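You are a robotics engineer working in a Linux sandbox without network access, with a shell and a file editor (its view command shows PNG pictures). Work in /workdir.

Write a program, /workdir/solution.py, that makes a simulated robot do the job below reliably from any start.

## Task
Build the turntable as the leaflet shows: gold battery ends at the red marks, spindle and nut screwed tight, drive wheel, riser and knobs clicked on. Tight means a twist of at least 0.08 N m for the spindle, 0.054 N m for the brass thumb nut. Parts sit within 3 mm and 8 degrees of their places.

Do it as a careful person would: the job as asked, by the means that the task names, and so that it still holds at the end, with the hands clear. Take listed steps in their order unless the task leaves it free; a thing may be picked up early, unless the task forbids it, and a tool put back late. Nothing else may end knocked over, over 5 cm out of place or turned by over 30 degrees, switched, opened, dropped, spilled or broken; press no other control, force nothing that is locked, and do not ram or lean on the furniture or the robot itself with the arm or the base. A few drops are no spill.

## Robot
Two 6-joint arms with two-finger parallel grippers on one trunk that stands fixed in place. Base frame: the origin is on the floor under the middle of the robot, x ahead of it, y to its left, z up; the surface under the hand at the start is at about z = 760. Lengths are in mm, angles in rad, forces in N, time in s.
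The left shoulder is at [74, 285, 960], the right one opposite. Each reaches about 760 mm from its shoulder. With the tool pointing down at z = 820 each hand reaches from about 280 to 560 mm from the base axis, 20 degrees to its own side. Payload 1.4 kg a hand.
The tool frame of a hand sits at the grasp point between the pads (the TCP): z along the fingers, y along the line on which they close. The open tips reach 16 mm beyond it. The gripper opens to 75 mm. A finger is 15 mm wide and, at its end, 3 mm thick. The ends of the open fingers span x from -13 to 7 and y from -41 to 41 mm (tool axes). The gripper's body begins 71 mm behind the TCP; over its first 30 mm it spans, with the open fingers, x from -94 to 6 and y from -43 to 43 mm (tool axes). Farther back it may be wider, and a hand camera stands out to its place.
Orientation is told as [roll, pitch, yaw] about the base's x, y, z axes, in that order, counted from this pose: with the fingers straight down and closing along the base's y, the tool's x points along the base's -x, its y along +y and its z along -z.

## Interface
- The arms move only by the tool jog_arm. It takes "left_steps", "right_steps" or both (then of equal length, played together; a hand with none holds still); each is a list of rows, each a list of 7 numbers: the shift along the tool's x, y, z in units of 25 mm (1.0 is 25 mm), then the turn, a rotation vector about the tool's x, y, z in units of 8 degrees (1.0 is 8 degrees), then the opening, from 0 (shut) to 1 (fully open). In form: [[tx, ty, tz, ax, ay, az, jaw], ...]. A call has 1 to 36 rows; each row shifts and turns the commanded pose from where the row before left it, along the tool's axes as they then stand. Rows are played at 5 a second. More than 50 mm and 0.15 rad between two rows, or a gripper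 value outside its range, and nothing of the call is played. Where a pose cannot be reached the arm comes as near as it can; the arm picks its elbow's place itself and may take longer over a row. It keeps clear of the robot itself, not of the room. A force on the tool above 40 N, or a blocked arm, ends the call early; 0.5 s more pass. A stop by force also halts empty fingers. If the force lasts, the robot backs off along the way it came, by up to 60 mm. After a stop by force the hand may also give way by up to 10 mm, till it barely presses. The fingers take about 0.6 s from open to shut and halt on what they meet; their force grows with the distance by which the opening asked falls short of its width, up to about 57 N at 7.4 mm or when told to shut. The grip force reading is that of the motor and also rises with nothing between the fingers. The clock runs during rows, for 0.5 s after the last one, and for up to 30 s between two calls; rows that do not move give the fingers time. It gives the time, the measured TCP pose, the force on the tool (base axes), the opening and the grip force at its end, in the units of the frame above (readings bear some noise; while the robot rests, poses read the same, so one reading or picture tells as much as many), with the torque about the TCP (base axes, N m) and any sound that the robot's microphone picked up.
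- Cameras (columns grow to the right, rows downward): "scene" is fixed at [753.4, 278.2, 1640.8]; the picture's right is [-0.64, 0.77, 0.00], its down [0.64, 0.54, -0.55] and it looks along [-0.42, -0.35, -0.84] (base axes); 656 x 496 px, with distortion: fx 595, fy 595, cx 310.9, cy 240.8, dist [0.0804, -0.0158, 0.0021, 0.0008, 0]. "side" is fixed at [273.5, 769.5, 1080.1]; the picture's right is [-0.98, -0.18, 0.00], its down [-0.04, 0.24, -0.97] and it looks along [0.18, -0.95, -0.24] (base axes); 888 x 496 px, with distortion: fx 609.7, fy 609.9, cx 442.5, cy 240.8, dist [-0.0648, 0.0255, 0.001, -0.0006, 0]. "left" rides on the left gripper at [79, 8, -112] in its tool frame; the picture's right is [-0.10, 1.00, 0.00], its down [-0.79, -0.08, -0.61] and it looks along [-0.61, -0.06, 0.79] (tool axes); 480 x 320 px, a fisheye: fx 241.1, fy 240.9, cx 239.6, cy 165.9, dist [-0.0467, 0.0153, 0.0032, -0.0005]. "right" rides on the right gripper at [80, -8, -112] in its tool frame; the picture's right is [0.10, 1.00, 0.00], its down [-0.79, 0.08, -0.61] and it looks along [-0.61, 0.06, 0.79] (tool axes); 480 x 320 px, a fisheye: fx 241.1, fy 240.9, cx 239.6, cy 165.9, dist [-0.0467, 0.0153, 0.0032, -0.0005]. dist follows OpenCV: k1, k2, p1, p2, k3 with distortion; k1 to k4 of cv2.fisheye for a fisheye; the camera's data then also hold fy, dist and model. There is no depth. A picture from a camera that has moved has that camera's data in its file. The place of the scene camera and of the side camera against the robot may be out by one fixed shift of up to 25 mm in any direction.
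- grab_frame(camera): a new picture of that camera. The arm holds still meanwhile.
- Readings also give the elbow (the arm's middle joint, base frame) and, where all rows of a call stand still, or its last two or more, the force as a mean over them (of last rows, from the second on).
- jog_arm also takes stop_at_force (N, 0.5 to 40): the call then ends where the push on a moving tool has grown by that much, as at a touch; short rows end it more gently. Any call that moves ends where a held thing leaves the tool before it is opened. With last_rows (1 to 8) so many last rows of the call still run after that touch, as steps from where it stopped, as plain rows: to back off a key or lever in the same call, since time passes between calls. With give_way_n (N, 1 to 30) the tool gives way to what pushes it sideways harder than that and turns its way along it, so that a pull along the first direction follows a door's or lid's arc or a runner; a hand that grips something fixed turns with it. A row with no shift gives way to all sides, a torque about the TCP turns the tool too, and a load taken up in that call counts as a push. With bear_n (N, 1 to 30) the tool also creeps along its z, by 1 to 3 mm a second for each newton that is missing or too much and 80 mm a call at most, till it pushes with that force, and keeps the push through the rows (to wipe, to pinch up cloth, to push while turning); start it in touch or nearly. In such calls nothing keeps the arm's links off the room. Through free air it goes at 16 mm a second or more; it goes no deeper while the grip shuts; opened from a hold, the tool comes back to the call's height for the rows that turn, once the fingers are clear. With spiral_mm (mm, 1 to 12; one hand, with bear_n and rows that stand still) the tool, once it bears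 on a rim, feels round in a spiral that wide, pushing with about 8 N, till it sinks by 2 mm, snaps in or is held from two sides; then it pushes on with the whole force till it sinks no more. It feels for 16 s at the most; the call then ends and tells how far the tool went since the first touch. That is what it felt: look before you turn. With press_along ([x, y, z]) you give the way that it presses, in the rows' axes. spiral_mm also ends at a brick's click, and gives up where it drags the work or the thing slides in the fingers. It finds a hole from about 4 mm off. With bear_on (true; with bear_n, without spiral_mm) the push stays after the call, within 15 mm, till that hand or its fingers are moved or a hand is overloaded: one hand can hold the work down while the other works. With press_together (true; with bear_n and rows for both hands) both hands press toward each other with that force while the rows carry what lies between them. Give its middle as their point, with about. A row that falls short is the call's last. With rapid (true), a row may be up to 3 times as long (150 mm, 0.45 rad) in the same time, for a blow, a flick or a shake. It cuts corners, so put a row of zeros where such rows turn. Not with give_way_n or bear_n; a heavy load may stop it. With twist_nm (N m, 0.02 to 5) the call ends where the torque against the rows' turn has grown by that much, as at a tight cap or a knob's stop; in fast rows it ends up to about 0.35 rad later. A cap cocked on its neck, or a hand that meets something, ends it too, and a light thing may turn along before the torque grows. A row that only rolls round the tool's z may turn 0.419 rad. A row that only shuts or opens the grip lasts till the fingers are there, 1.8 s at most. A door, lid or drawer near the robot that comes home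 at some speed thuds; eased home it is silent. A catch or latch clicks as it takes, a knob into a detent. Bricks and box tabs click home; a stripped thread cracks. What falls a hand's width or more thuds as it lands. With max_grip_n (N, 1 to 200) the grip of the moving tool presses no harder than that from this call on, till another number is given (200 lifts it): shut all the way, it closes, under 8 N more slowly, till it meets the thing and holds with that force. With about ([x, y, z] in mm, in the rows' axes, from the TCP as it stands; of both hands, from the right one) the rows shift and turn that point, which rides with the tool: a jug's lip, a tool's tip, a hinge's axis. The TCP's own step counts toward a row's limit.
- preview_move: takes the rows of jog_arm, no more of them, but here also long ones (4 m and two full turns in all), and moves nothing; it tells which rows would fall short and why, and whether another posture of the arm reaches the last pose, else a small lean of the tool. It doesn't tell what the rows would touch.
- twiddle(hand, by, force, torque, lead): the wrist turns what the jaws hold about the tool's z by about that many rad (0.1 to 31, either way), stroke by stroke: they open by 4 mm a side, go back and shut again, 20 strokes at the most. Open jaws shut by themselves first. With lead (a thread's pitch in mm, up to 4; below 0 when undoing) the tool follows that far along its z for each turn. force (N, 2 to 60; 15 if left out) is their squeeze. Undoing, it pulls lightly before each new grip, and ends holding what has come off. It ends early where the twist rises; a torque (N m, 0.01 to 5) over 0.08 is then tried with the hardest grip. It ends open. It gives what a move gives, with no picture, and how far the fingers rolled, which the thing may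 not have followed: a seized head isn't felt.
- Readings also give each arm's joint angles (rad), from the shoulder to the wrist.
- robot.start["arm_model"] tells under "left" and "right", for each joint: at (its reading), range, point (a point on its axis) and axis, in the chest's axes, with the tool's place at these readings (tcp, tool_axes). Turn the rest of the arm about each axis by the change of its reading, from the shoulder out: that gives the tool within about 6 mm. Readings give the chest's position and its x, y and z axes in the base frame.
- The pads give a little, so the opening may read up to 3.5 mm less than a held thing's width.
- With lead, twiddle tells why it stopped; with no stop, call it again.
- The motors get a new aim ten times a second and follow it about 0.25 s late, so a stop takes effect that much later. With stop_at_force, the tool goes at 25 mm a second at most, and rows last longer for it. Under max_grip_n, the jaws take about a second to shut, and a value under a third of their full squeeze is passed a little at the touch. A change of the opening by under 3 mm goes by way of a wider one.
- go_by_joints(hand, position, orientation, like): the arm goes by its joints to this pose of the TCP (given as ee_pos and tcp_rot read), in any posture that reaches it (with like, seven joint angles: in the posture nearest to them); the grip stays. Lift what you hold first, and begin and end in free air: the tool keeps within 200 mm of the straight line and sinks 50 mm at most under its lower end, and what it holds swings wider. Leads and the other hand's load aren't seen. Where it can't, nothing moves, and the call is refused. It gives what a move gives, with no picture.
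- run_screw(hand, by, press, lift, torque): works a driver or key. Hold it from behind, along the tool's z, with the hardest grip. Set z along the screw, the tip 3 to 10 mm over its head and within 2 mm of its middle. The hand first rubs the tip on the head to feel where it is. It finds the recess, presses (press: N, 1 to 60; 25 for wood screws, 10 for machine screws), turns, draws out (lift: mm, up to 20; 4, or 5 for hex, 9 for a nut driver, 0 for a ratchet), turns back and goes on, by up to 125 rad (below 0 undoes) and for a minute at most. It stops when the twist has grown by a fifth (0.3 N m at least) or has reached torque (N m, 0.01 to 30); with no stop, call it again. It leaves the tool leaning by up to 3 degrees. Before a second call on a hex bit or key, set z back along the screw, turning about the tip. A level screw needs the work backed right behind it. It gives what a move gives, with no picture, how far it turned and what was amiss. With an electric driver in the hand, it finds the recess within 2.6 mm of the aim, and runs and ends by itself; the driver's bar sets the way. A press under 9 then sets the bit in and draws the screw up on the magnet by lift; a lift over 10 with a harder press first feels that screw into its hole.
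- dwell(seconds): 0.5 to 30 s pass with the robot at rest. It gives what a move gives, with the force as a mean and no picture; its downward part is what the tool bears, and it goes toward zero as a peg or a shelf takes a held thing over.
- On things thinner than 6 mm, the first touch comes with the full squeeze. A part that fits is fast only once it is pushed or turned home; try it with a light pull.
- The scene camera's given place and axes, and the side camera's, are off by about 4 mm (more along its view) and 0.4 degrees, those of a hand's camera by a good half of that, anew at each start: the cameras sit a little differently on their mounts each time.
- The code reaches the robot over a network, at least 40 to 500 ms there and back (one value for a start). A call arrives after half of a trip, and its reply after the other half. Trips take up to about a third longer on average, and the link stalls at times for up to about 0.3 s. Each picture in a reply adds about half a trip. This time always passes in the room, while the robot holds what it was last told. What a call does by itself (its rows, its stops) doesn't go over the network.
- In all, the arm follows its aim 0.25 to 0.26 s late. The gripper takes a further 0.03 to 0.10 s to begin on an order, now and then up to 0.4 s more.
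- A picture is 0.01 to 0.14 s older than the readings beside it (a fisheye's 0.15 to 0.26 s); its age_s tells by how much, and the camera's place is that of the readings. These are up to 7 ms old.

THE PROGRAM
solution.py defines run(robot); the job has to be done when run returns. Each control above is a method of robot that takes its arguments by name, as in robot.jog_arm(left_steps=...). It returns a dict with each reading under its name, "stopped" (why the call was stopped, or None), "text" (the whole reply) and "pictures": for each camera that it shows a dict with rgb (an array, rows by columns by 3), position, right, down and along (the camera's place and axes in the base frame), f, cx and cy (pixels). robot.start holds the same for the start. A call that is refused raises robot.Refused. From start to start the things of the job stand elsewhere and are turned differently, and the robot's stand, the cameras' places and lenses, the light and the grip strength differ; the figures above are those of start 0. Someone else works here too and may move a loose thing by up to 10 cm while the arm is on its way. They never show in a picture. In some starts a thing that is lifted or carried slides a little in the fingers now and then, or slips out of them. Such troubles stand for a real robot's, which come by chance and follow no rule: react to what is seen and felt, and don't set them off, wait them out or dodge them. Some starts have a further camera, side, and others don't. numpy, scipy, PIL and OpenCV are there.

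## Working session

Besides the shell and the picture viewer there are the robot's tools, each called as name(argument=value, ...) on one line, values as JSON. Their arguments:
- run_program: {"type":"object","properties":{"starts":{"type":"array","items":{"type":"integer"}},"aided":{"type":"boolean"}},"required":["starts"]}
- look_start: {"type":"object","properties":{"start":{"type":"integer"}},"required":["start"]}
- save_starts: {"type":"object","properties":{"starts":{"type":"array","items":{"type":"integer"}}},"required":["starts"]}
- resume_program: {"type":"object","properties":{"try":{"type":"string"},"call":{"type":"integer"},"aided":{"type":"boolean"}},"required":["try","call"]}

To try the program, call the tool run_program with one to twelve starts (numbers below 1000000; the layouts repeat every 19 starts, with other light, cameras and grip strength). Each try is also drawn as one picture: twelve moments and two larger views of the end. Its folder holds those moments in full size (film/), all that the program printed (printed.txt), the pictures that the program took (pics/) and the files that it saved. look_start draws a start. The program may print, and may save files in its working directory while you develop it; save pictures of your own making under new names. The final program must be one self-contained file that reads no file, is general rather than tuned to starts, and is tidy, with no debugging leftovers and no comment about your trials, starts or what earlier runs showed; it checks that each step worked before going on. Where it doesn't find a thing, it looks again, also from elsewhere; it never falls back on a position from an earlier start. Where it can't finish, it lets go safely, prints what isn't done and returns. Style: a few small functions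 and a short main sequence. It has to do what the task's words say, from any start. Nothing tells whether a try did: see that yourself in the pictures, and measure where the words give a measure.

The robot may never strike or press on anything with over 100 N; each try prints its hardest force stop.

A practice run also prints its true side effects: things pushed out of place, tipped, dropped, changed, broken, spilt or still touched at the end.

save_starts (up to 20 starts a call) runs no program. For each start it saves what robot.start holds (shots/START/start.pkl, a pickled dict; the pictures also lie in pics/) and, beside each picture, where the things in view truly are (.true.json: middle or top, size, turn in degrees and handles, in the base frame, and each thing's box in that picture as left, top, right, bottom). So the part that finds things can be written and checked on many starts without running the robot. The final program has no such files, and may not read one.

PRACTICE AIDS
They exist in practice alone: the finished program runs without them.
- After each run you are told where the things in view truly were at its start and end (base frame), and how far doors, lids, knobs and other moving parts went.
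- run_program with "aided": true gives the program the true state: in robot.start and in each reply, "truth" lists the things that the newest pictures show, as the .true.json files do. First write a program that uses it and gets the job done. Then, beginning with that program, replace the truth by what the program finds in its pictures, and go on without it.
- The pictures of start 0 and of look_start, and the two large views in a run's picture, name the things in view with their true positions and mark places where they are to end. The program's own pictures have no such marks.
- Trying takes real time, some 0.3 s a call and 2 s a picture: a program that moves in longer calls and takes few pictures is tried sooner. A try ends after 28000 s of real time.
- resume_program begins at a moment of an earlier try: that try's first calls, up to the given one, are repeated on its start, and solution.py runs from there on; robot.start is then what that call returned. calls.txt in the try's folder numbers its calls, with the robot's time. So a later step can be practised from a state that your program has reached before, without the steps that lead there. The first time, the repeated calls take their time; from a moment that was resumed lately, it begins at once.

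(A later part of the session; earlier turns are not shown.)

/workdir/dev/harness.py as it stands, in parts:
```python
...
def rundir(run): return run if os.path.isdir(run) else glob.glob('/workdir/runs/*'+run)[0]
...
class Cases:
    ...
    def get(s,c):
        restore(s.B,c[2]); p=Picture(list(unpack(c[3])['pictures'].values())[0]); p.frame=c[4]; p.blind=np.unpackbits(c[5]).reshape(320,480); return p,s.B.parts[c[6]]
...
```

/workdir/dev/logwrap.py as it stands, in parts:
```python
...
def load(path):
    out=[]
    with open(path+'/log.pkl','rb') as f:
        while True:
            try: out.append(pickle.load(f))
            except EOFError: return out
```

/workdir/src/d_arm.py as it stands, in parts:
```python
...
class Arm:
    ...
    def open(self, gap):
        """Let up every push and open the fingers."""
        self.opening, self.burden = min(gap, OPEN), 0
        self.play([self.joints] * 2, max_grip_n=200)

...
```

```bash
cd /workdir; cat dev/sol_dev.py; cat dev/harness.py; cat dev/logwrap.py; grep -h -E "DIP (nut|spindle)|swing" runs/02[5-9]*/notes.txt | cut -c1-140 | head -120
```

```text
import sys; sys.path.insert(0,'/workdir/dev')
from harness import *
def run(robot): go(robot)
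"""dev only: logging hooks, state snapshots"""
import os
for k in('OMP_NUM_THREADS','OPENBLAS_NUM_THREADS'): os.environ[k]='1'
from dv import *
import logwrap,traceback
import g_work,f_plan,e_bench,d_arm
from g_work import *
cv2.setNumThreads(1)
class Over(BaseException): pass
class H: limit=2600; finds=0; maxfinds=7; robot=None; bench=None; out=None; states=None
def say(*a):
    t=' '.join(x.name if isinstance(x,Thing) else '%.2f'%x if isinstance(x,(float,np.floating)) else np.array2string(x,precision=1,suppress_small=True,separator=',').replace(' ','') if isinstance(x,np.ndarray) else str(x) for x in a)
    print('#%d'%getattr(H.robot,'n',0),t,file=H.out,flush=True)
g_work.note=e_bench.note=f_plan.note=d_arm.note=say
ARM=('error','doubt','aim','seen_at','opening','mount','told_mount','mount_twists','joints','gap')
def dump(B):
    car=[None,B.mat,B.base,*B.arms]
    return dict(arms=[{k:getattr(a,k) for k in ARM} for a in B.arms],
      things=[(t.local,car.index(t.carrier),getattr(t,'attitude',None)) for t in(B.mat,B.base,B.room,*B.parts)])
def restore(B,S):
    car=[None,B.mat,B.base,*B.arms]
    for a,d in zip(B.arms,S['arms']): a.__dict__.update(pickle.loads(pickle.dumps(d)))
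    for t,(l,c,at) in zip((B.mat,B.base,B.room,*B.parts),S['things']): t.local,t.carrier,t.attitude=l,car[c],at
def snap(tag,part=None):
    if H.states: pickle.dump((H.robot.n,tag,part and H.bench.parts.index(part),dump(H.bench)),H.states); H.states.flush()
def states(run):
    out=[]
    with open(rundir(run)+'/states.pkl','rb') as f:
        while True:
            try: out.append(pickle.load(f))
            except EOFError: return out
def rundir(run): return run if os.path.isdir(run) else glob.glob('/workdir/runs/*'+run)[0]
def deg(t): return t*[1,1,1,57.3,57.3,57.3]
class Log(logwrap.Log):
    def __getattr__(s,name):
        fn=getattr(s._r,name)
        def call(**k):
            if s.__dict__.get('t',0)>H.limit or H.finds>H.maxfinds: raise Over
            s.n+=1
            try: r=fn(**k)
            except Exception as e: pickle.dump(('refused',k,{}),s.f); say('  REFUSED',name,str(e)[:150]); raise
            s.t=r.get('t',getattr(s,'t',0)) if 't' in r else s.__dict__.get('t',0)
            slim=dict(r)
            if 'pictures' in r: slim['pictures']={c:{**p,'rgb':cv2.imencode('.png',np.asarray(p['rgb']))[1]} for c,p in r['pictures'].items()}
            pickle.dump((name,k,slim),s.f); s.f.flush()
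            if r.get('truth'): s.truth=r['truth']
            ex={a:b for a,b in r.items() if a not in logwrap.STD}
            if ex: say('  !',*(('%s: %s'%x).replace('; the commanded pose is now the measured one','').replace(', approached as far as the arm can','') for x in ex.items()))
            return r
        return call
def unpack(r): return {**r,'pictures':{c:{**p,'rgb':cv2.imdecode(p['rgb'],1)} for c,p in r['pictures'].items()}}
def hook(owner,name,after=None,before=None):
    fn=getattr(owner,name)
    def w(*a,**k):
        x=before(*a) if before else None
        try: r=fn(*a,**k)
        except Mishap as m:
            if not hasattr(m,'said'): m.said=1; say('  MISHAP in',name,m)
            raise
        if after: after(x,r,*a)
        return r
    setattr(owner,name,w)
    for m in(g_work,f_plan,e_bench,sys.modules[__name__]):
        if getattr(m,name,None) is fn: setattr(m,name,w)
def _init(x,r,B,*a): H.bench=B
hook(Bench,'__init__',_init)
def _al(x,r,e,*a): H.edges=e
hook(Edges,'align',_al)
def _base(B): F=inverse(B.mat.frame)@B.base.frame; return np.r_[F[:2,3]-(16.6,0),np.degrees(turn_of(F)[2])]
hook(Bench,'look',lambda x,r,B,a:say('  look',a.side[0],H.edges.share(),len(H.edges.owner),deg(twist_between(x[1],a.frame)),'base',_base(B)),lambda B,a:(snap('look'+a.side[0]),a.frame))
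def _conf(x,r,*a): H.conf.append(r)
H.conf=[]
hook(e_bench,'confirm',_conf)
def _pre(tag):
    def f(B,p,t,*a): snap(tag,t); H.conf=[]; return t.frame
    return f
hook(e_bench,'spot',lambda x,r,B,p,t,re:say('  spot' if r else '  NOSPOT',t,*[c[0] for c in H.conf],len(H.edges.owner),deg(twist_between(x,t.frame))[[0,1,5]]),_pre('spot'))
hook(e_bench,'spot_in_hand',lambda x,r,B,p,t:say('  inhand' if np.allclose(x,t.frame,atol=1e-3) else '  SLID',*[c[0] for c in H.conf],len(H.edges.owner),deg(twist_between(x,H.conf[-1][1])),t.carrier.gap),_pre('inhand'))
H.fits=[]
hook(e_bench,'best_fit',lambda x,r,*a:H.fits.append(r))
def _srch(x,r,B,t,P,*_):
    m=sorted([c[0] for c in H.fits])[::-1]; c=[c[0] for c in H.fits if r and np.allclose(c[1],t.frame,atol=1e-3)]+[-1]
    say('SEARCH',t,len(P),*((c[0],B.place(t),'tilt %.0f'%np.degrees(np.arccos(t.frame[2,2].clip(-1,1))),'ENTERED'*int(B.entered(t))) if r else ('NONE',*m[:1])),'cpu %.1f'%(time.process_time()-x))
hook(e_bench,'search',_srch,lambda B,t,P,*_:(snap('search',t),H.conf.clear(),H.fits.clear(),time.process_time())[3])
hook(g_work,'looks_bare',lambda x,r,*a:r or say('  NOT BARE'))
hook(Arm,'settle',lambda x,r,a,f,p,*_:say('  settle',H.robot.n-x,apply(a.frame,p)-apply(f,p)),lambda *a:H.robot.n)
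hook(Arm,'shut',lambda x,r,a,f:say('  shut',a.gap,a.reply[a.side+'_finger_force'],deg(twist_between(x,a.frame))),lambda a,f:a.frame)
hook(Arm,'press',lambda x,r,a,f:say('  press',f,deg(twist_between(x,a.frame))),lambda a,f:a.frame)
hook(f_plan,'plan_leg',lambda x,r,B,p:say('PLAN',p,B.parts.index(p),r[0].side,ang(p.frame@r[1]),r[2],ang(r[2].frame@r[3]@r[1]),'t=%.0f'%H.robot.t),lambda B,p:snap('plan',p))
def _find(B,t): H.finds+=1; snap('find',t); say('FIND',t,'t=%.0f'%H.robot.t)
hook(g_work,'find',None,_find)
for n in('carry','fit','assemble','let_go','grasp','insert','screw','push_home','set_down','peer','find_kit'): hook(g_work,n)
def go(robot,fn=None):
    robot=begin(robot)
    try: (fn or g_work.run)(robot)
    except Over: print('dev limit')
    except Exception: traceback.print_exc(file=sys.stdout)
    say('END t=%.0f cpu %.0f'%(robot.t,time.process_time())); print('finds',H.finds,'cpu %.0f'%time.process_time())
def mk(robot,M=np.eye(4)): return Bench([Arm(robot,s) for s in('left','right')],M)
def begin(robot):
    H.robot=Log(robot); H.robot.t=0; H.out=open('notes.txt','w'); H.states=open('states.pkl','wb'); return H.robot
def track(run,nd=12):
    """per call: (n, name, side, aim, joints, reply, kwargs)"""
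    L=load(rundir(run)); out=[]
    class R: start=L[0][2]
    A={s:Arm(R,s) for s in('left','right')}; cmd={s:forward(a.joints) for s,a in A.items()}
    for n,(name,k,r) in enumerate(L):
        if name=='go_by_joints':
            s=k['hand']; cmd[s]=pose(k['position']-A[s].shoulder,Rotation.from_euler('xyz',k['orientation']).as_matrix())@DOWN; A[s].note(r); q=A[s].joints
        elif name=='jog_arm':
            s='left' if 'left_steps' in k else 'right'
            for row in np.round(k[s+"_steps"],nd): cmd[s]=cmd[s]@pose(np.array(row[:3])*25,np.radians(row[3:6])*8)
            A[s].note(r); q=A[s].joints
        elif name=='grab_frame' and k['camera'] in A:
            s=k['camera']; q=backward(pose(-A[s].shoulder)@Picture(unpack(r)['pictures'][s]).told@inverse(A[s].told_mount))
        else: out.append((n,name,None,None,None,r,k)); continue
        out.append((n,name,s,backward(cmd[s]),q,r,k))
    return out
def show(run,a,b):
    T=track(run)
    for i in range(a,b+1):
        n,name,s,aim,q,r,k=T[i]
        if s: print(n,name[:4],'%.2f'%r.get('t',0),'aim-q',np.degrees(aim-q),'dq',np.degrees(q-T[i-1][4]),np.round(r.get(s+'_mean force',r.get(s+'_wrist_force',0)),1),r.get(s+'_wrist_torque',''))
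class Replay:
    def __init__(s,run):
        s.L=load(rundir(run)); s.S=states(run); s.start=s.L[0][2]; s.n=0; H.robot=s; H.out=sys.stdout; s.B=mk(s)
    def grab_frame(s,camera): return unpack(s.L[s.n][2])
    def at(s,n):
        """redo the look of call n; returns arm, picture"""
        st=[x for x in s.S if x[0]==n-1 and x[1].startswith('look')][-1]; restore(s.B,st[3]); s.n=n; a=s.B.arms[st[1][-1]=='r']
        try: return a,s.B.look(a)
        except Mishap: restore(s.B,st[3]); return a,a.picture()[0]
    def after(s,n): return [(x[1],s.B.parts[x[2]]) for x in s.S if x[0]==n and x[1] in('spot','inhand')]
def tag(im,t): im=np.ascontiguousarray(im); cv2.putText(im,str(t),(4,16),0,.55,(255,255,0),1); return im
def rectify(p,F,u,v,ur,vr,o=(0,0,0),sc=12,gain=1.6):
    """view of the plane o+a*u+b*v of frame F with a 5 mm grid"""
    a,b=np.meshgrid(np.arange(*ur,1/sc),np.arange(vr[1],vr[0],-1/sc))
    im=(p.sample(p.pixels(apply(F,np.add(o,a[...,None]*u+b[...,None]*v))),p.rgb)*gain).clip(0,255).astype(np.uint8)
    for x in range(-100,100,5):
        for y in range(-100,100,5): cv2.circle(im,(round((x-ur[0])*sc),round((vr[1]-y)*sc)),2 if x==0 or y==0 else 1,(255,0,0) if x==0 or y==0 else (255,255,255),-1)
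    return im

def first(run):
    with open(rundir(run)+'/log.pkl','rb') as f: return pickle.load(f)[2]
def resume(robot,run,n):
    """bench as it was after call n of an earlier run"""
    robot=begin(robot); now=robot.start; robot.start=first(run); robot.n=n; B=mk(robot)
    restore(B,[x for x in states(run) if x[0]==n][-1][3]); H.M=truemat(shot(int(run.split('start')[1])%19)[1])
    for a in B.arms:
        if a.side+'_joint angles' in now: a.reply=now
    robot.f=open('log.pkl','wb'); pickle.dump(('start',{},robot.start),robot.f)
    for i in range(n): pickle.dump(('skip',{},{}),robot.f)
    return robot,B
def album(run):
    """bench with all looks of a run redone"""
    R=Replay(run); H.out=open(os.devnull,'w'); P=[R.at(x[0]+1)[1] for x in R.S if x[1].startswith('look')]; H.out=sys.stdout
    return R.B,P,shot(int(run.split('start')[1])%19)[1]
def resurvey(run,quiet=True):
    """redo the looks of a survey run with the present code"""
    R=Replay(run); B=R.B; S=[x for x in R.S if x[1].startswith('look')]; M=S[0][3]['things'][0][0]; B.__init__(mk(R).arms,M); P=[]; info=[]
    if quiet: H.out=open(os.devnull,'w')
    for n,k,_,st in S:
        i=k[-1]=='r'; a=B.arms[i]; R.n=n+1
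        for key in('aim','joints','gap','opening'): setattr(a,key,st['arms'][i][key])
        t=time.time()
        try: P.append(B.look(a)); e=Edges(P[-1],B.things()); e.align({P[-1]:0*SLIDING},(2,)); info.append('%s%.0f/%.0f'%(k[-1],100*e.share(B.mat,60),100*e.share(B.base,60))+'*'*(time.time()-t>.8)+('(%.1f)'%abs(_base(B)).max() if abs(_base(B)).max()>1 else ''))
        except Mishap: info.append('FAIL')
    H.out=sys.stdout
    return B,P,shot(int(run.split('start')[1])%19)[1],info
class Cases:
    def __init__(s,f='/tmp/cases.pkl'):
        s.C=pickle.load(open(f,'rb')); s.start=first(s.C[0][0]); s.B=mk(s); H.out=open(os.devnull,'w'); H.robot=s
    def get(s,c):
        restore(s.B,c[2]); p=Picture(list(unpack(c[3])['pictures'].values())[0]); p.frame=c[4]; p.blind=np.unpackbits(c[5]).reshape(320,480); return p,s.B.parts[c[6]]
def sv(s):
    """survey pictures of a run, placed by the present code (cached in /tmp/sw*.pkl)"""
    run=s if 'start' in str(s) else '016_start%s'%s; f='/tmp/sw_%s.pkl'%run
    if not os.path.exists(f):
        import lb; last=[x[0] for x in states(run) if x[1]=='search'][:1]+[99]; O,B=lb.redo(run,last[0]+1,True); O=[o for o in O if 'fail' not in o]
        O=[O[i] for i in(0,1,2,3,5,7,8,9,10,12,13)] if run.startswith('016') else O[2:]; L=load(rundir(run))
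        pickle.dump((dump(B),[(L[o['n']][2],o['p'].frame,o['p'].blind) for o in O]),open(f,'wb'))
    st,D=pickle.load(open(f,'rb'))
    class R: start=first(run)
    B=mk(R); restore(B,st); B.obstacles(); Q=[]
    for r,F,bl in D: Q.append(Picture(list(unpack(r)['pictures'].values())[0])); Q[-1].frame,Q[-1].blind=F,bl
    H.out=open(os.devnull,'w')
    return B,Q,shot(int(run.split('start')[1])%19)[1]
def mosaic(B,P):
    y,x=np.meshgrid(np.arange(-480,481),np.arange(-215,151)); pts=apply(B.mat.frame,np.stack([x,y,0*x+14],-1))
    W=np.array([sight(B,p,pts.reshape(-1,3)).reshape(x.shape) for p in P]); I=np.array([p.sample(p.pixels(pts)) for p in P])
    return (np.take_along_axis(I,W.argmax(0)[None,...,None],0)[0]*(W.max(0)>.02)[...,None]).clip(0,255).astype(np.uint8)
def startno(): return int(os.getcwd().split('start')[-1].split('_')[0])
def with_drops(robot,drops,parts=range(17)):
    """the job, with these parts let fall once on their way"""
    rng=np.random.default_rng(startno()); drops=list(drops); H.drop=None; jog=robot.__getattr__('jog_arm')
    def pre(B,a,F):
        for p in B.loads(a):
            if B.parts.index(p) in drops: drops.remove(B.parts.index(p)); H.drop=p
    hook(f_plan,'travel',None,pre)
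    def jog_arm(**k):
        if not H.drop: return jog(**k)
        key=[x for x in k if 'steps' in x][0]; rows=k[key]; i=int(rng.integers(0,len(rows))); rows=(rows+[[0]*7]*3)[:i+3]
        rows[i:]=[r[:6]+[(H.drop.width+4)/75] for r in rows[i:]]; p,H.drop=H.drop,None
        jog(**{key:rows},max_grip_n=200); r=dict(jog(**{key:[[0]*7]})); r['stopped']='dev drop'
        say('DROP',p,i,len(k[key]),np.array(r[key.split('_')[0]+'_ee_pos'])); return r
    robot.jog_arm=jog_arm
    B=find_kit(robot); take_stock(robot,B); H.maxfinds=5
    for i in parts:
        H.finds=0
        try: fit(B,B.parts[i])
        except (Mishap,Over) as m:
            say('GAVE UP',B.parts[i],m); print('gave up',i); H.finds=0; p=B.parts[i]; p.carrier=None
            if i in(9,11): break
    make_way(B)
def true_part(B,part,T):
    """(middle in bench axes, tilt, yaw) of a part from the aid"""
    M=B.mat.frame@inverse(truemat(shot(startno()%19)[1])); others=[apply(p.frame,p.middle) for p in B.parts if p is not part and p.name==part.name and p.local is not None]
    C=[(apply(M,t['centre']),t['tilt'],t['yaw']) for t in T if NAMES.get(t['name'])==part.name]
    C=[c for c in C if all(np.linalg.norm(c[0]-o)>6 for o in others)]
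    return C[0] if C else None
def fit_truth(B,part,t,P):
    c,tilt,_=t; V=best_views(B,P,c); F=[pose(c)@spin(Z,a)@spin(Y,tilt)@spin(Z,b)@pose(-part.middle) for a in range(0,360,10) for b in (range(0,360,15) if part.name=='board' else [0])]
    S=[sum(Edges(v,[Thing('',part.solids,f)],B.screens(part)).scores(shifts_within(1,1,0,1),1).max() for v in V[:2]) for f in F]
    return max((confirm(B,part,F[i],V,doubt(.5,2)) for i in np.argsort(S)[-4:]),key=lambda x:x[0])
def base_drops(robot,drops,parts=range(11),helped=True):
    """parts are let fall over the base; with helped they are found by the aid"""
    rng=np.random.default_rng(startno()); drops=list(drops); ins=g_work.insert; tf=open('truth.pkl','wb')
    def things(): T=robot.truth; return T['things'] if isinstance(T,dict) else T
    def insert(B,a,p,seat):
        if B.parts.index(p) not in drops: return ins(B,a,p,seat)
        drops.remove(B.parts.index(p))
        for _ in range(50):
            r,an=85*rng.random()**.5,rng.random()*6.283; s=seat.copy(); s[:2,3]=r*np.cos(an),r*np.sin(an); T=over(B,raised(B.base.frame@s@inverse(p.local),rng.uniform(10,35)+20*(p.name=='spindle')))
            if effort(a,T)<15: break
        travel(B,a,T); a.open(a.gap+8); a.play([a.joints]*4); say('DROP',p,s[:2,3]); H.finds=0; raise Mishap('dev drop')
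    def find(B,p):
        H.finds+=1; last=B.place(p)*(1,1,0)+20*Z; n0=robot.n; P=[]; t=None
        for pl in [last,last,*(last+AROUND[::2])]:
            P+=views(B,[pl]); t=true_part(B,p,things()) or t
        if t is None: robot.grab_frame(camera='scene'); t=true_part(B,p,things())
        expect(t,'not in truth'); P+=views(B,[apply(inverse(B.mat.frame),t[0])]*2,75); t=true_part(B,p,things()) or t
        snap('case',p); m,F=fit_truth(B,p,t,P); p.carrier,p.frame=None,F
        pickle.dump((n0,robot.n,B.parts.index(p),t,F),tf); tf.flush(); say('CASE',p,apply(inverse(B.base.frame),t[0]),'tilt',t[1],m)
    def told(x,r,B,p): t=true_part(B,p,things()); t and say('TRUTH',p,apply(p.frame,p.middle)-t[0],'tilt',t[1]); pickle.dump((x,robot.n,B.parts.index(p),t,p.frame),tf); tf.flush()
    g_work.insert=insert
    if helped: g_work.find=find
    else: hook(g_work,'find',told,lambda *a:robot.n)
    B=find_kit(robot); take_stock(robot,B); H.maxfinds=4
    for i in parts:
        H.finds=0
        try: fit(B,B.parts[i])
        except (Mishap,Over) as m:
            say('GAVE UP',B.parts[i],m); print('gave up',i); H.finds=0; p=B.parts[i]; p.carrier=None
            if i in(9,11) or robot.t>H.limit: break
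    make_way(B)
import pickle, time, numpy as np
STD=set({'stopped','text','t','truth','pictures','chest position','chest axes','taken'}|{h+k for h in('left','right') for k in('_ee_pos','_tcp_rot','_wrist_force','_wrist_torque','_finger_gap','_finger_force','_joint angles','_elbow','_mean force'," joints allow a turn about the tool's z of")})|{'stops so far'}
class Log:
    def __init__(s,robot,verbose=True):
        s._r=robot; s.start=robot.start; s.Refused=robot.Refused; s.n=0; s.verbose=verbose
        s.f=open('log.pkl','wb'); pickle.dump(('start',{},robot.start),s.f); s.f.flush()
    def __getattr__(s,name):
        fn=getattr(s._r,name)
        def call(**k):
            s.n+=1
            r=fn(**k)
            pickle.dump((name,k,r),s.f); s.f.flush()
            ex={a:b for a,b in r.items() if a not in STD}
            if s.verbose and (ex or r['stopped']): print('   #%d %s'%(s.n,name),r['stopped'],ex)
            return r
        return call
def load(path):
    out=[]
    with open(path+'/log.pkl','rb') as f:
        while True:
            try: out.append(pickle.load(f))
            except EOFError: return out
#182 DIP spindle 0 [0.,0.] [-0.1,-0.1,-2.9]
#184 swing 100 -100 7.62
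#168 DIP spindle 0 [0.,0.] [-0.8,-0.3,-3.7]
#170 swing 60 -80 7.35
#496 DIP nut 0 [0.,0.] [0.3,-1.,-2.1]
#498 swing 100 -100 7.69
#341 DIP spindle 0 [0.,0.] [0.2,-0.6,-3.7]
#343 swing 120 -80 7.05
#519 DIP nut 0 [0.,0.] [-0.1,-0.7,-2.8]
#521 swing 180 -20 6.94
#329 DIP spindle 0 [0.,0.] [0.6,0.3,-3.4]
#331 swing 120 -80 7.24
#494 DIP nut 0 [0.,0.] [0.3,-0.8,-3.1]
#496 swing 20 -180 7.14
#374 DIP spindle 0 [0.,0.] [-1.5,0.4,-0.2]
#378 swing 100 -100 6.96
#557 DIP nut 0 [0.,0.] [0.3,-0.2,-2.3]
#559 swing 180 -20 7.56
#357 DIP spindle 0 [0.,0.] [1.2,0.1,0.6]
#362 swing 40 -40 7.47
#703 DIP nut 0 [0.,0.] [-0.3,0.5,-2.2]
#705 swing 70 -80 7.07
#720 DIP spindle 0 [0.,0.] [-1.3,0.4,-3.]
#734 swing 100 -100 7.78
#731 DIP spindle 0 [0.,0.] [-1.7,-0.4,-3.5]
#744 swing 180 -20 7.49
#759 DIP spindle 0 [0.,0.] [-0.8,-0.9,-3.3]
#772 swing 40 -160 7.95
#326 DIP spindle 0 [0.,0.] [-0.,1.3,-3.3]
#328 swing 120 -80 7.07
#500 DIP nut 0 [0.,0.] [0.9,0.4,-2.6]
#502 swing 20 -180 7.29
#417 DIP spindle 0 [0.,0.] [-0.5,0.3,-3.7]
#419 swing 50 -50 4.65
#768 DIP nut 0 [0.,0.] [0.1,-0.2,-2.8]
#770 swing 50 -50 6.78
#340 DIP spindle 0 [0.,0.] [0.,-1.,-2.9]
#356 swing 170 -30 8.15
#554 DIP nut 0 [0.,0.] [0.9,1.3,-2.4]
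#556 swing 20 -180 8.11
#387 DIP spindle 0 [0.,0.] [-0.,-0.9,-2.4]
#389 swing 100 -90 7.72
#572 DIP nut 0 [0.,0.] [1.,1.5,-3.]
#574 swing 100 -100 6.87
#549 DIP spindle 0 [0.,0.] [-1.6,0.9,-2.7]
#562 swing 170 -30 8.42
#827 DIP nut 0 [0.,0.] [0.2,0.4,-5.7]
#829 swing 20 -180 -0.91
#1111 swing 20 -180 0.00
#1327 swing 170 -30 -0.30
#532 DIP spindle 0 [0.,0.] [-1.2,0.1,-3.3]
#549 swing 120 -80 7.92
#819 DIP nut 0 [0.,0.] [-0.7,-0.6,-2.8]
#821 swing 100 -100 6.98
#522 DIP spindle 0 [0.,0.] [0.4,0.1,-3.7]
#524 swing 130 -70 7.66
#819 DIP nut 0 [0.,0.] [0.2,-1.2,-2.8]
#821 swing 140 -60 7.38
#347 DIP spindle 0 [0.,0.] [-0.1,-0.6,-2.6]
#349 swing 100 -100 6.69
#442 swing 100 -100 -0.27
#554 DIP nut 0 [0.,0.] [-0.,-0.8,-0.7]
#559 swing 90 -80 7.14
#392 DIP spindle 0 [0.,0.] [0.6,-0.2,-0.9]
#401 DIP spindle 1 [-1.2,-0.4] [0.2,-0.2,-0.7]
#416 DIP spindle 2 [-2.,-0.8] [-2.3,0.2,0.7]
#436 DIP spindle 3 [-1.3,-1.7] [-2.3,-1.5,3.2]
#454 DIP spindle 4 [1.,1.2] [1.6,2.3,3.]
#465 DIP spindle 5 [-0.3,0.6] [-0.7,0.4,-1.2]
#471 swing 100 -100 9.09
#649 DIP nut 0 [0.,0.] [0.8,-0.2,-2.6]
#651 swing 20 -180 6.93
#350 DIP spindle 0 [0.,0.] [-0.1,0.1,-3.5]
#352 swing 90 -100 6.64
#562 DIP nut 0 [0.,0.] [0.6,0.4,-2.1]
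#564 swing 80 -80 7.22
#325 DIP spindle 0 [0.,0.] [0.8,-0.7,-2.1]
#327 swing 100 -100 8.38
#524 DIP nut 0 [0.,0.] [0.,-0.3,-2.4]
#526 swing 100 -100 7.26
#290 DIP spindle 0 [0.,0.] [0.4,0.5,-3.4]
#292 swing 100 -100 7.13
#458 DIP nut 0 [0.,0.] [-0.3,-1.7,-3.1]
#460 swing 170 -30 7.33
#402 DIP spindle 0 [0.,0.] [-0.9,-0.8,-2.5]
#404 swing 120 -60 7.26
#617 DIP nut 0 [0.,0.] [0.4,-0.3,-2.9]
#619 swing 180 -20 6.87
#298 DIP spindle 0 [0.,0.] [-0.1,0.3,-3.3]
#300 swing 190 -10 7.79
#535 DIP nut 0 [0.,0.] [-0.1,-0.5,-2.8]
#537 swing 190 -10 7.07
#551 DIP spindle 0 [0.,0.] [-0.1,1.4,-3.4]
#553 swing 60 -80 7.34
#788 DIP nut 0 [0.,0.] [0.1,-0.8,-2.4]
#790 swing 190 -10 7.40
```

```bash
cd /workdir; sed -n 425,560p runs/028_start2021/notes.txt | cut -c1-170; grep -n -E "spindle|platter|washer" runs/028_start2021/notes.txt | cut -c1-150 | head -60
```

```text
#670   look l 0.87 1202 [0.3,-0.1,0.2,-0.,-0.,0.1] base [-0.4,0.5,0.1]
#670 SEARCH bearing 2 0.99 [8.3,66.5,29.8] tilt 90  cpu 3.5
#672   look l 0.91 901 [0.3,-0.2,-0.2,-0.,-0.1,-0.] base [-0.4,0.7,0.1]
#674   look l 0.88 1516 [-0.2,0.2,0.7,-0.,0.,-0.1] base [-0.6,0.4,0.1]
#674 SEARCH bearing 2 1.05 [8.1,66.6,29.8] tilt 90  cpu 3.7
#674 PLAN bearing 10 left (46, 8) base (-45, -130) t=1466
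#676   look l 0.84 1240 [0.3,1.1,0.1,0.3,-0.2,0.2] base [-0.4,0.2,0.]
#676   spot bearing 0.84 0.84 212 [-0.8,-0.5,-0.3]
#680   settle 3 [0.6,0.1,0.4]
#681   shut 19.60 20.50 [0.2,0.8,0.,0.,0.,0.1]
#682   look l 0.79 933 [0.3,-1.1,0.,-0.1,-0.,-0.2] base [-0.2,0.3,0.1]
#682   spot bearing 0.82 0.83 153 [2.1,0.3,-0.3]
#685   look l 0.90 1415 [0.2,1.,0.3,0.1,-0.1,0.1] base [-0.6,0.6,0.1]
#685   inhand 0.80 0.84 141 [1.2,1.4,-0.5,11.4,-9.3,0.1] 19.60
#688   settle 2 [0.2,0.5,1.2]
#689   look l 0.90 1427 [-0.5,-0.9,-0.1,-0.1,0.1,-0.1] base [-0.5,0.8,0.1]
#689   inhand 0.79 0.85 139 [1.2,1.4,-0.5,11.3,-9.5,0.2] 19.60
#696   settle 7 [0.9,-2.6,6.5]
#697 DIP bearing 0 [0.,0.] [0.1,-0.,-2.5]
#702   press 4.00 [0.3,1.3,0.,0.1,0.1,0.2]
#702 PRESSED [1.6,-1.5,0.4]
#705   look l 0.91 1477 [0.8,0.5,0.3,0.,-0.2,0.1] base [-0.8,0.7,0.1]
#705   seated bearing 0.90 [-0.2,0.1,0.3]
#705 PLAN platter 11 left (0, -70) base (0, -110) t=1525
#707   look l 0.96 341 [-0.8,-2.3,-0.4,-0.5,0.1,0.1] base [-0.6,0.5,0.]
#707   spot platter 1.27 1.27 540 [-0.2,0.3,0.]
#715   settle 7 [-0.9,0.8,0.3]
#716   shut 39.60 21.60 [0.1,-0.7,0.4,0.,0.1,-0.1]
#717   look l 0.96 399 [0.3,0.1,-0.,-0.,-0.1,-0.] base [-0.7,0.5,0.1]
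#717   spot platter 1.36 1.36 467 [0.1,-0.4,-0.]
#720   look l 0.96 424 [-0.2,0.2,0.2,0.1,0.,-0.2] base [-0.6,0.6,0.6]
#720   inhand 1.29 1.30 463 [-0.,-0.,0.2,-0.1,0.,0.] 39.60
#723   settle 2 [0.4,1.7,-0.1]
#724   look l 0.97 380 [-0.1,-0.5,0.1,-0.1,0.,0.] base [-0.4,0.9,0.8]
#724   inhand 1.28 1.26 470 [-0.,-0.,0.1,-0.1,0.,-0.] 39.60
#726   settle 2 [0.7,-0.9,4.]
#727 DIP platter 0 [0.,0.] [-0.9,-1.2,-5.7]
#731   press 4.00 [-0.2,-0.1,0.1,0.1,0.,-0.1]
#731 PRESSED [1.7,0.2,0.4]
#734   look l 0.88 921 [0.2,0.1,0.,0.1,-0.1,-0.] base [-0.7,1.,0.1]
#734   seated platter 1.15 [-0.1,0.1,0.3]
#734 PLAN washer 12 left (0, 10) base (0, -110) t=1562
#736   look l 0.94 901 [0.6,0.3,-0.2,0.,-0.1,0.1] base [-0.6,0.5,0.]
#736   spot washer 1.40 1.40 98 [0.1,0.,0.]
#744   settle 7 [-1.1,-0.,1.]
#745   shut 17.60 22.30 [0.4,-0.6,0.1,-0.,-0.,-0.1]
#746   look l 0.88 819 [0.1,0.5,-0.1,0.1,-0.,-0.] base [-0.5,0.1,-0.]
#746   spot washer 1.18 1.22 55 [1.8,0.2,-0.]
#749 DROP washer 8 17 [387.3,249.7,854.6]
#750   MISHAP in travel dev drop
#752 FIND washer t=1594
#754   look l 0.90 804 [-0.9,-0.3,-0.2,-0.,0.2,-0.] base [-0.7,0.7,-0.]
#756   look l 0.87 820 [0.2,-0.1,-0.2,-0.,-0.,-0.] base [-0.9,0.6,-0.1]
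#756 SEARCH washer 2 1.80 [-29.7,136.4,11.] tilt 0  cpu 1.3
#758   look l 0.92 652 [-0.6,-0.1,-0.2,0.,0.1,-0.] base [-0.7,0.8,0.1]
#760   look l 0.93 1056 [0.6,0.8,0.2,0.1,-0.1,0.1] base [-0.7,0.5,0.]
#760 SEARCH washer 2 1.85 [-29.8,136.7,11.] tilt 0  cpu 1.7
#760 PLAN washer 12 left (10, 0) base (10, -20) t=1606
#762   look l 0.92 956 [0.1,-0.3,0.3,-0.1,-0.,-0.1] base [-0.6,0.6,-0.]
#762   spot washer 1.43 1.43 97 [0.2,-0.3,-0.]
#768   settle 5 [-0.3,0.9,-0.6]
#769   shut 17.60 22.50 [0.3,-0.7,0.2,0.,-0.1,-0.]
#770   look l 0.90 906 [0.4,0.2,-0.1,0.,-0.1,0.1] base [-0.4,0.4,-0.]
#770   spot washer 1.38 1.38 53 [1.,-0.3,-0.]
#773   look l 0.86 1170 [-0.2,1.,0.1,0.1,0.1,0.3] base [-0.9,0.2,0.3]
#773   inhand 1.28 1.29 53 [0.1,-0.,-0.4,-0.3,-0.9,0.] 17.60
#774   settle 0 [-1.4,0.3,-1.4]
#775   look l 0.85 1154 [-0.3,-0.4,-0.1,-0.,0.1,-0.2] base [-0.8,0.7,0.3]
#775   inhand 1.31 1.26 47 [-0.,0.,-0.1,0.2,0.5,-0.] 17.60
#777   settle 2 [0.5,0.2,1.3]
#778 DIP washer 0 [0.,0.] [0.4,1.1,-4.6]
#781   press 4.00 [0.,0.3,-0.1,0.,0.,0.]
#781 PRESSED [0.8,-0.2,0.3]
#784   look l 0.87 1196 [0.4,-0.,0.2,0.,-0.1,-0.1] base [-0.9,0.8,0.3]
#784   seated washer 1.39 [-0.1,0.,0.1]
#784 PLAN nut 13 left (-5, -20) base (-5, 70) t=1661
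#786   look l 0.94 589 [0.6,-0.3,-0.1,-0.,-0.1,0.1] base [-0.4,0.6,0.3]
#786   spot nut 1.30 1.30 167 [0.1,-0.6,0.]
#789   settle 2 [-0.1,1.,-0.7]
#790   shut 23.20 21.60 [-0.2,-0.4,0.1,0.,-0.1,-0.1]
#791   look l 0.94 536 [0.5,-0.5,0.1,-0.1,-0.1,-0.3] base [-0.4,0.6,0.2]
#791   spot nut 1.13 1.13 110 [-0.2,-0.2,-0.]
#794 DROP nut 4 15 [314.7,174.2,852.6]
#795   MISHAP in travel dev drop
#797 FIND nut t=1682
#799   look l 0.82 847 [-1.,1.1,-0.8,0.3,0.3,0.1] base [-0.6,0.3,0.2]
#801   look l 0.85 843 [0.7,0.,0.4,-0.,-0.1,0.2] base [-0.5,0.2,0.3]
#801 SEARCH nut 2 1.54 [-156.8,45.8,6.] tilt 0  cpu 1.5
#803   look l 0.86 764 [-0.4,-0.,0.,-0.,0.1,0.] base [-0.3,0.2,0.1]
#805   look l 0.91 894 [0.2,-0.3,-0.2,-0.1,-0.,-0.2] base [-0.2,0.3,0.1]
#805 SEARCH nut 2 1.63 [-156.4,46.4,6.] tilt 0  cpu 1.2
#805 PLAN nut 13 left (-5, -30) base (-5, 70) t=1693
#807   look l 0.96 424 [1.,-0.6,0.2,-0.1,-0.2,0.1] base [-0.4,0.1,0.3]
#807   spot nut 1.28 1.28 160 [-0.2,-0.4,0.]
#810   settle 2 [-0.9,0.9,-0.6]
#811   shut 22.40 22.60 [0.4,0.5,0.,0.1,-0.2,0.1]
#812   look l 0.95 379 [-0.3,-0.4,-0.1,-0.1,0.1,-0.1] base [-0.2,0.3,0.3]
#812   spot nut 1.25 1.25 108 [-0.2,-0.1,-0.]
#815   look l 0.85 933 [-1.1,1.1,-0.7,0.4,0.2,0.] base [-0.8,0.4,-0.1]
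#815   inhand 1.05 1.02 107 [0.,0.1,-0.1,1.1,-0.4,-0.] 22.40
#818   settle 2 [-1.8,1.1,-1.3]
#819   look l 0.86 926 [0.4,0.4,0.2,0.,-0.1,0.1] base [-0.9,0.1,-0.1]
#819   inhand 1.11 1.19 112 [0.2,0.5,0.1,5.2,-1.9,0.] 22.40
#826   settle 7 [1.6,0.5,4.8]
#827 DIP nut 0 [0.,0.] [0.2,0.4,-5.7]
#829   press 8 [0.6,0.9,-5.2,0.3,-0.1,0.2]
#829 swing 20 -180 -0.91
#830 STROKE 0.50 -180.21 [1.,1.9,-7.2] [-0.7,-0.7,0.7,0.3,-1.1,0.1]
#833   look l 0.76 921 [-0.8,0.,-0.5,-0.,0.2,-0.1] base [-1.,-0.1,-0.]
#833   settle 0 [-1.5,0.4,-1.3]
#834   shut 21.20 21.80 [1.7,2.,0.4,0.3,-0.4,0.3]
#835 STROKE 1.06 -179.81 [0.3,0.7,-1.1] [-0.4,-0.1,1.2,-0.6,-1.3,-0.6]
#838   look l 0.78 916 [0.2,0.1,0.1,0.,-0.,0.1] base [-0.9,-0.2,-0.]
#840   settle 2 [-0.7,-1.,-0.5]
#841   shut 21.60 21.00 [0.4,-0.,0.1,-0.,-0.2,-0.]
#842 STROKE 1.61 -179.85 [0.4,2.3,0.4] [-0.4,0.3,0.8,-0.4,-1.8,-0.6]
#845   look l 0.77 904 [-0.2,-0.1,-0.1,-0.,0.1,0.] base [-0.8,-0.2,-0.1]
#847   settle 2 [-1.3,0.,-1.]
#848   shut 22.80 21.80 [1.1,-0.3,-0.,-0.1,-0.3,0.1]
#849 STROKE 2.17 -179.56 [0.4,1.4,-0.3] [-0.4,-0.1,1.3,-0.8,-1.5,-0.9]
#852   look l 0.77 927 [0.2,0.1,0.,0.,-0.,0.] base [-0.8,-0.4,-0.1]
#852   settle 0 [-0.7,0.2,-1.1]
#853   shut 21.60 20.10 [0.5,0.5,0.1,0.,-0.2,0.1]
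#854 STROKE 2.72 -179.96 [0.5,0.9,-0.1] [-0.4,0.1,1.1,-0.6,-1.4,-0.5]
#857   look l 0.77 919 [-0.4,-0.1,0.1,-0.,0.1,-0.1] base [-0.8,-0.5,-0.]
#857   settle 0 [-0.6,-0.3,-1.]
#858   shut 23.20 21.60 [-0.1,-0.4,0.3,-0.,-0.,-0.1]
#859 STROKE 3.27 -179.57 [0.7,1.4,-0.4] [-0.5,-0.5,1.9,-1.4,-1.5,-0.8]
#862   look l 0.78 915 [0.2,-0.2,-0.,-0.,-0.,0.] base [-0.7,-0.4,-0.1]
#862   settle 0 [0.2,-0.3,-0.9]
#863   shut 21.60 21.40 [0.,-0.6,0.7,0.,0.,-0.1]
#864 STROKE 3.83 -179.58 [0.5,1.5,0.5] [-0.5,0.,1.3,-0.8,-1.5,-0.8]
#867   look l 0.78 926 [0.1,0.3,0.1,0.,-0.,0.1] base [-0.7,-1.,-0.2]
#867   settle 0 [0.4,-0.4,-0.4]
#868   shut 22.80 21.90 [0.1,-0.1,0.9,0.1,0.1,0.]
#869 STROKE 4.38 -179.62 [0.2,2.9,1.1] [-0.5,-0.1,1.6,-1.4,-1.8,-0.8]
15:#34 SEARCH platter 11 1.60 [29.8,210.3,21.8] tilt 0  cpu 2.8
19:#34 SEARCH spindle 11 1.03 [32.9,-206.2,17.2] tilt 99  cpu 24.8
22:#34 SEARCH spindle 11 1.03 [32.9,-206.2,17.2] tilt 99  cpu 13.6
25:#38 SEARCH spindle 2 1.01 [32.9,-206.2,17.2] tilt 99  cpu 8.1
290:#447 PLAN spindle 9 right (1, 56) mat (1, 135) t=814
292:#449   spot spindle 0.66 0.65 159 [0.4,-0.7,0.5]
296:#457   spot spindle 0.69 0.69 110 [-0.2,-0.3,0.]
297:#460 DROP spindle 7 12 [344.3,-119.4,827.]
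299:#463 FIND spindle t=864
302:#467 SEARCH spindle 2 0.57 [-126.1,-68.7,30.] tilt 0  cpu 21.2
305:#472 SEARCH spindle 2 NONE 0.64 cpu 16.3
310:#481 SEARCH spindle 8 0.58 [-30.2,-240.9,18.2] tilt 102  cpu 22.2
313:#485 SEARCH spindle 2 NONE 0.62 cpu 22.1
325:#509 SEARCH spindle 21 0.66 [-28.8,-238.8,27.7] tilt 87  cpu 27.1
328:#513 SEARCH spindle 2 0.68 [-28.1,-241.3,15.5] tilt 100  cpu 20.1
329:#513 PLAN spindle 9 right (-6, 91) mat (10, 137) t=1064
331:#515   spot spindle 0.69 0.49 134 [0.3,1.1,1.3]
335:#522   spot spindle 0.69 0.61 89 [-1.1,0.5,-2.5]
338:#528 PLAN spindle 9 right (-39, 135) base (60, 0) t=1118
340:#530   spot spindle 0.85 0.89 177 [-0.5,-2.,0.5]
344:#535   spot spindle 0.92 0.92 155 [-0.3,0.4,-0.1]
351:#549 DIP spindle 0 [0.,0.] [-1.6,0.9,-2.7]
352:#551 PLAN spindle 9 left (-5, -110) base (-5, -110) t=1160
354:#554   spot spindle 0.85 0.86 138 [0.4,0.9,0.]
358:#560   NOSPOT spindle 0.52 0.52 137 [0.,0.,0.]
413:#653   seated spindle 0.97 [0.4,0.2,0.5]
448:#705 PLAN platter 11 left (0, -70) base (0, -110) t=1525
450:#707   spot platter 1.27 1.27 540 [-0.2,0.3,0.]
454:#717   spot platter 1.36 1.36 467 [0.1,-0.4,-0.]
461:#727 DIP platter 0 [0.,0.] [-0.9,-1.2,-5.7]
465:#734   seated platter 1.15 [-0.1,0.1,0.3]
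466:#734 PLAN washer 12 left (0, 10) base (0, -110) t=1562
468:#736   spot washer 1.40 1.40 98 [0.1,0.,0.]
472:#746   spot washer 1.18 1.22 55 [1.8,0.2,-0.]
473:#749 DROP washer 8 17 [387.3,249.7,854.6]
475:#752 FIND washer t=1594
478:#756 SEARCH washer 2 1.80 [-29.7,136.4,11.] tilt 0  cpu 1.3
481:#760 SEARCH washer 2 1.85 [-29.8,136.7,11.] tilt 0  cpu 1.7
482:#760 PLAN washer 12 left (10, 0) base (10, -20) t=1606
484:#762   spot washer 1.43 1.43 97 [0.2,-0.3,-0.]
488:#770   spot washer 1.38 1.38 53 [1.,-0.3,-0.]
495:#778 DIP washer 0 [0.,0.] [0.4,1.1,-4.6]
499:#784   seated washer 1.39 [-0.1,0.,0.1]
```

```bash
cd /workdir/dev; cat > t102.py <<'E'
from harness import *
import sys
for run in sys.argv[1:]:
    last=None
    with open(rundir(run)+'/log.pkl','rb') as f:
        n=0
        while True:
            try: name,k,r=pickle.load(f)
            except EOFError: break
            T=r.get('truth')
            if T:
                T=T['things'] if isinstance(T,dict) else T
                for t in T:
                    if 'nut' in t['name']:
                        key=(tuple(np.round(np.array(t['centre'])/2)),round(t['tilt']/5))
                        if key!=last: print(run,n,t['name'],t['centre'],t['tilt'],t['yaw'])
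                        last=key
            n+=1
E
python t102.py 028_start2021 021_start33 028_start130 028_start2030 2>&1 | cut -c1-150 | head -80; sed -n 520,575p ../runs/036_start434/calls.txt | tr '\n' ';'
```

```text
028_start2021 0 brass thumb nut [257.0, 211.0, 766.0] 0 -19.0
028_start2021 790 brass thumb nut [257.0, 210.0, 766.0] 0 -19.0
028_start2021 792 brass thumb nut [257.0, 210.0, 794.0] 0 -19.0
028_start2021 793 brass thumb nut [244.0, 196.0, 766.0] 180 -179.0
028_start2021 813 brass thumb nut [245.0, 196.0, 794.0] 180 -179.0
028_start2021 814 brass thumb nut [415.0, 153.0, 858.0] 179 -79.0
028_start2021 816 brass thumb nut [415.0, 152.0, 846.0] 180 -79.0
028_start2021 817 brass thumb nut [415.0, 152.0, 847.0] 180 -79.0
028_start2021 821 brass thumb nut [419.0, 151.0, 850.0] 179 -79.0
028_start2021 822 brass thumb nut [417.0, 150.0, 851.0] 179 -79.0
028_start2021 823 brass thumb nut [418.0, 150.0, 851.0] 179 -79.0
028_start2021 824 brass thumb nut [417.0, 150.0, 851.0] 179 -79.0
028_start2021 825 brass thumb nut [417.0, 151.0, 851.0] 179 -79.0
028_start2021 826 brass thumb nut [418.0, 151.0, 851.0] 179 -79.0
028_start2021 827 brass thumb nut [416.0, 151.0, 840.0] 180 -79.0
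028_start2021 828 brass thumb nut [416.0, 151.0, 835.0] 180 -85.0
028_start2021 830 brass thumb nut [416.0, 150.0, 835.0] 179 94.0
028_start2021 835 brass thumb nut [416.0, 151.0, 835.0] 180 -87.0
028_start2021 841 brass thumb nut [416.0, 150.0, 835.0] 180 -67.0
028_start2021 888 brass thumb nut [416.0, 151.0, 835.0] 180 138.0
028_start2021 894 brass thumb nut [416.0, 150.0, 835.0] 179 -62.0
028_start2021 915 brass thumb nut [416.0, 151.0, 835.0] 179 -119.0
028_start2021 917 brass thumb nut [416.0, 150.0, 835.0] 179 -124.0
028_start2021 920 brass thumb nut [416.0, 151.0, 835.0] 179 -131.0
028_start2021 945 brass thumb nut [416.0, 150.0, 835.0] 180 179.0
028_start2021 961 brass thumb nut [416.0, 151.0, 835.0] 179 -49.0
028_start2021 985 brass thumb nut [416.0, 150.0, 835.0] 179 68.0
028_start2021 1000 brass thumb nut [416.0, 151.0, 835.0] 180 41.0
028_start2021 1012 brass thumb nut [416.0, 150.0, 835.0] 179 11.0
028_start2021 1038 brass thumb nut [416.0, 151.0, 835.0] 179 131.0
028_start2021 1059 brass thumb nut [416.0, 150.0, 836.0] 180 90.0
028_start2021 1074 brass thumb nut [416.0, 151.0, 835.0] 179 -137.0
028_start2021 1090 brass thumb nut [417.0, 150.0, 835.0] 179 -178.0
028_start2021 1135 brass thumb nut [416.0, 151.0, 835.0] 180 -44.0
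028_start2021 1136 brass thumb nut [416.0, 150.0, 835.0] 179 -46.0
028_start2021 1247 brass thumb nut [416.0, 151.0, 835.0] 179 -115.0
028_start2021 1262 brass thumb nut [416.0, 150.0, 835.0] 180 -153.0
028_start2021 1263 brass thumb nut [416.0, 151.0, 835.0] 179 -156.0
028_start2021 1265 brass thumb nut [416.0, 150.0, 835.0] 180 -158.0
028_start130 0 brass thumb nut [278.0, 285.0, 766.0] 0 -127.0
028_start130 562 brass thumb nut [278.0, 286.0, 766.0] 1 -116.0
028_start130 564 brass thumb nut [278.0, 286.0, 795.0] 1 -116.0
028_start130 565 brass thumb nut [464.0, 102.0, 860.0] 0 -96.0
028_start130 566 brass thumb nut [464.0, 101.0, 860.0] 0 -96.0
028_start130 567 brass thumb nut [467.0, 100.0, 850.0] 1 -95.0
028_start130 569 brass thumb nut [465.0, 101.0, 848.0] 0 -95.0
028_start130 570 brass thumb nut [466.0, 100.0, 848.0] 1 -95.0
028_start130 571 brass thumb nut [467.0, 100.0, 847.0] 1 -95.0
028_start130 572 brass thumb nut [467.0, 100.0, 843.0] 0 -95.0
028_start130 582 brass thumb nut [467.0, 100.0, 842.0] 0 -34.0
028_start130 594 brass thumb nut [467.0, 100.0, 841.0] 0 -79.0
028_start130 620 brass thumb nut [467.0, 100.0, 838.0] 0 -171.0
028_start130 626 brass thumb nut [467.0, 100.0, 837.0] 0 -16.0
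028_start130 738 brass thumb nut [466.0, 100.0, 836.0] 0 -95.0
028_start130 761 brass thumb nut [467.0, 100.0, 836.0] 0 -95.0
028_start130 765 brass thumb nut [466.0, 100.0, 836.0] 0 -95.0
028_start2030 0 brass thumb nut [278.0, 285.0, 766.0] 0 -127.0
028_start2030 790 brass thumb nut [278.0, 285.0, 793.0] 0 -127.0
028_start2030 791 brass thumb nut [294.0, 248.0, 766.0] 0 -117.0
028_start2030 814 brass thumb nut [292.0, 248.0, 795.0] 0 -117.0
028_start2030 815 brass thumb nut [464.0, 101.0, 859.0] 1 -107.0
028_start2030 817 brass thumb nut [467.0, 100.0, 850.0] 0 -106.0
028_start2030 819 brass thumb nut [467.0, 100.0, 843.0] 0 -107.0
028_start2030 830 brass thumb nut [467.0, 100.0, 842.0] 0 -50.0
028_start2030 840 brass thumb nut [467.0, 100.0, 841.0] 0 -94.0
028_start2030 869 brass thumb nut [467.0, 100.0, 838.0] 0 175.0
028_start2030 874 brass thumb nut [467.0, 100.0, 837.0] 0 -24.0
520 1017.3 s jog_arm;521 1020.0 s jog_arm;522 1020.9 s go_by_joints;523 1021.8 s jog_arm;524 1023.2 s jog_arm;525 1027.2 s jog_arm;526 1027.3 s grab_frame;527 1029.1 s jog_arm;528 1029.2 s grab_frame;529 1032.7 s jog_arm;530 1032.7 s grab_frame;531 1036.9 s jog_arm;532 1036.9 s grab_frame;533 1041.3 s jog_arm;534 1041.4 s grab_frame;535 1043.1 s jog_arm;536 1044.7 s jog_arm;537 1044.7 s grab_frame;538 1046.4 s jog_arm;539 1049.0 s jog_arm;540 1049.1 s grab_frame;541 1050.6 s jog_arm;542 1050.7 s grab_frame;543 1051.9 s go_by_joints;544 1052.7 s go_by_joints;545 1054.3 s jog_arm;546 1056.0 s jog_arm;547 1057.0 s jog_arm;548 1061.4 s jog_arm;549 1062.4 s jog_arm;550 1068.8 s jog_arm;551 1068.8 s grab_frame;552 1072.9 s go_by_joints;553 1073.6 s go_by_joints;554 1074.4 s go_by_joints;555 1077.0 s jog_arm;556 1078.0 s jog_arm;557 1079.4 s jog_arm;558 1081.0 s jog_arm;559 1081.1 s grab_frame;560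 1082.6 s jog_arm;561 1082.6 s grab_frame;562 1088.8 s jog_arm;563 1088.8 s grab_frame;564 1091.8 s jog_arm;565 1091.8 s grab_frame;566 1098.4 s jog_arm;567 1098.5 s grab_frame;568 1100.4 s jog_arm;569 1102.0 s jog_arm;570 1102.1 s grab_frame;571 1104.2 s jog_arm;572 1105.2 s jog_arm;573 1109.8 s jog_arm;574 1110.7 s jog_arm;575 1117.1 s jog_arm;
```

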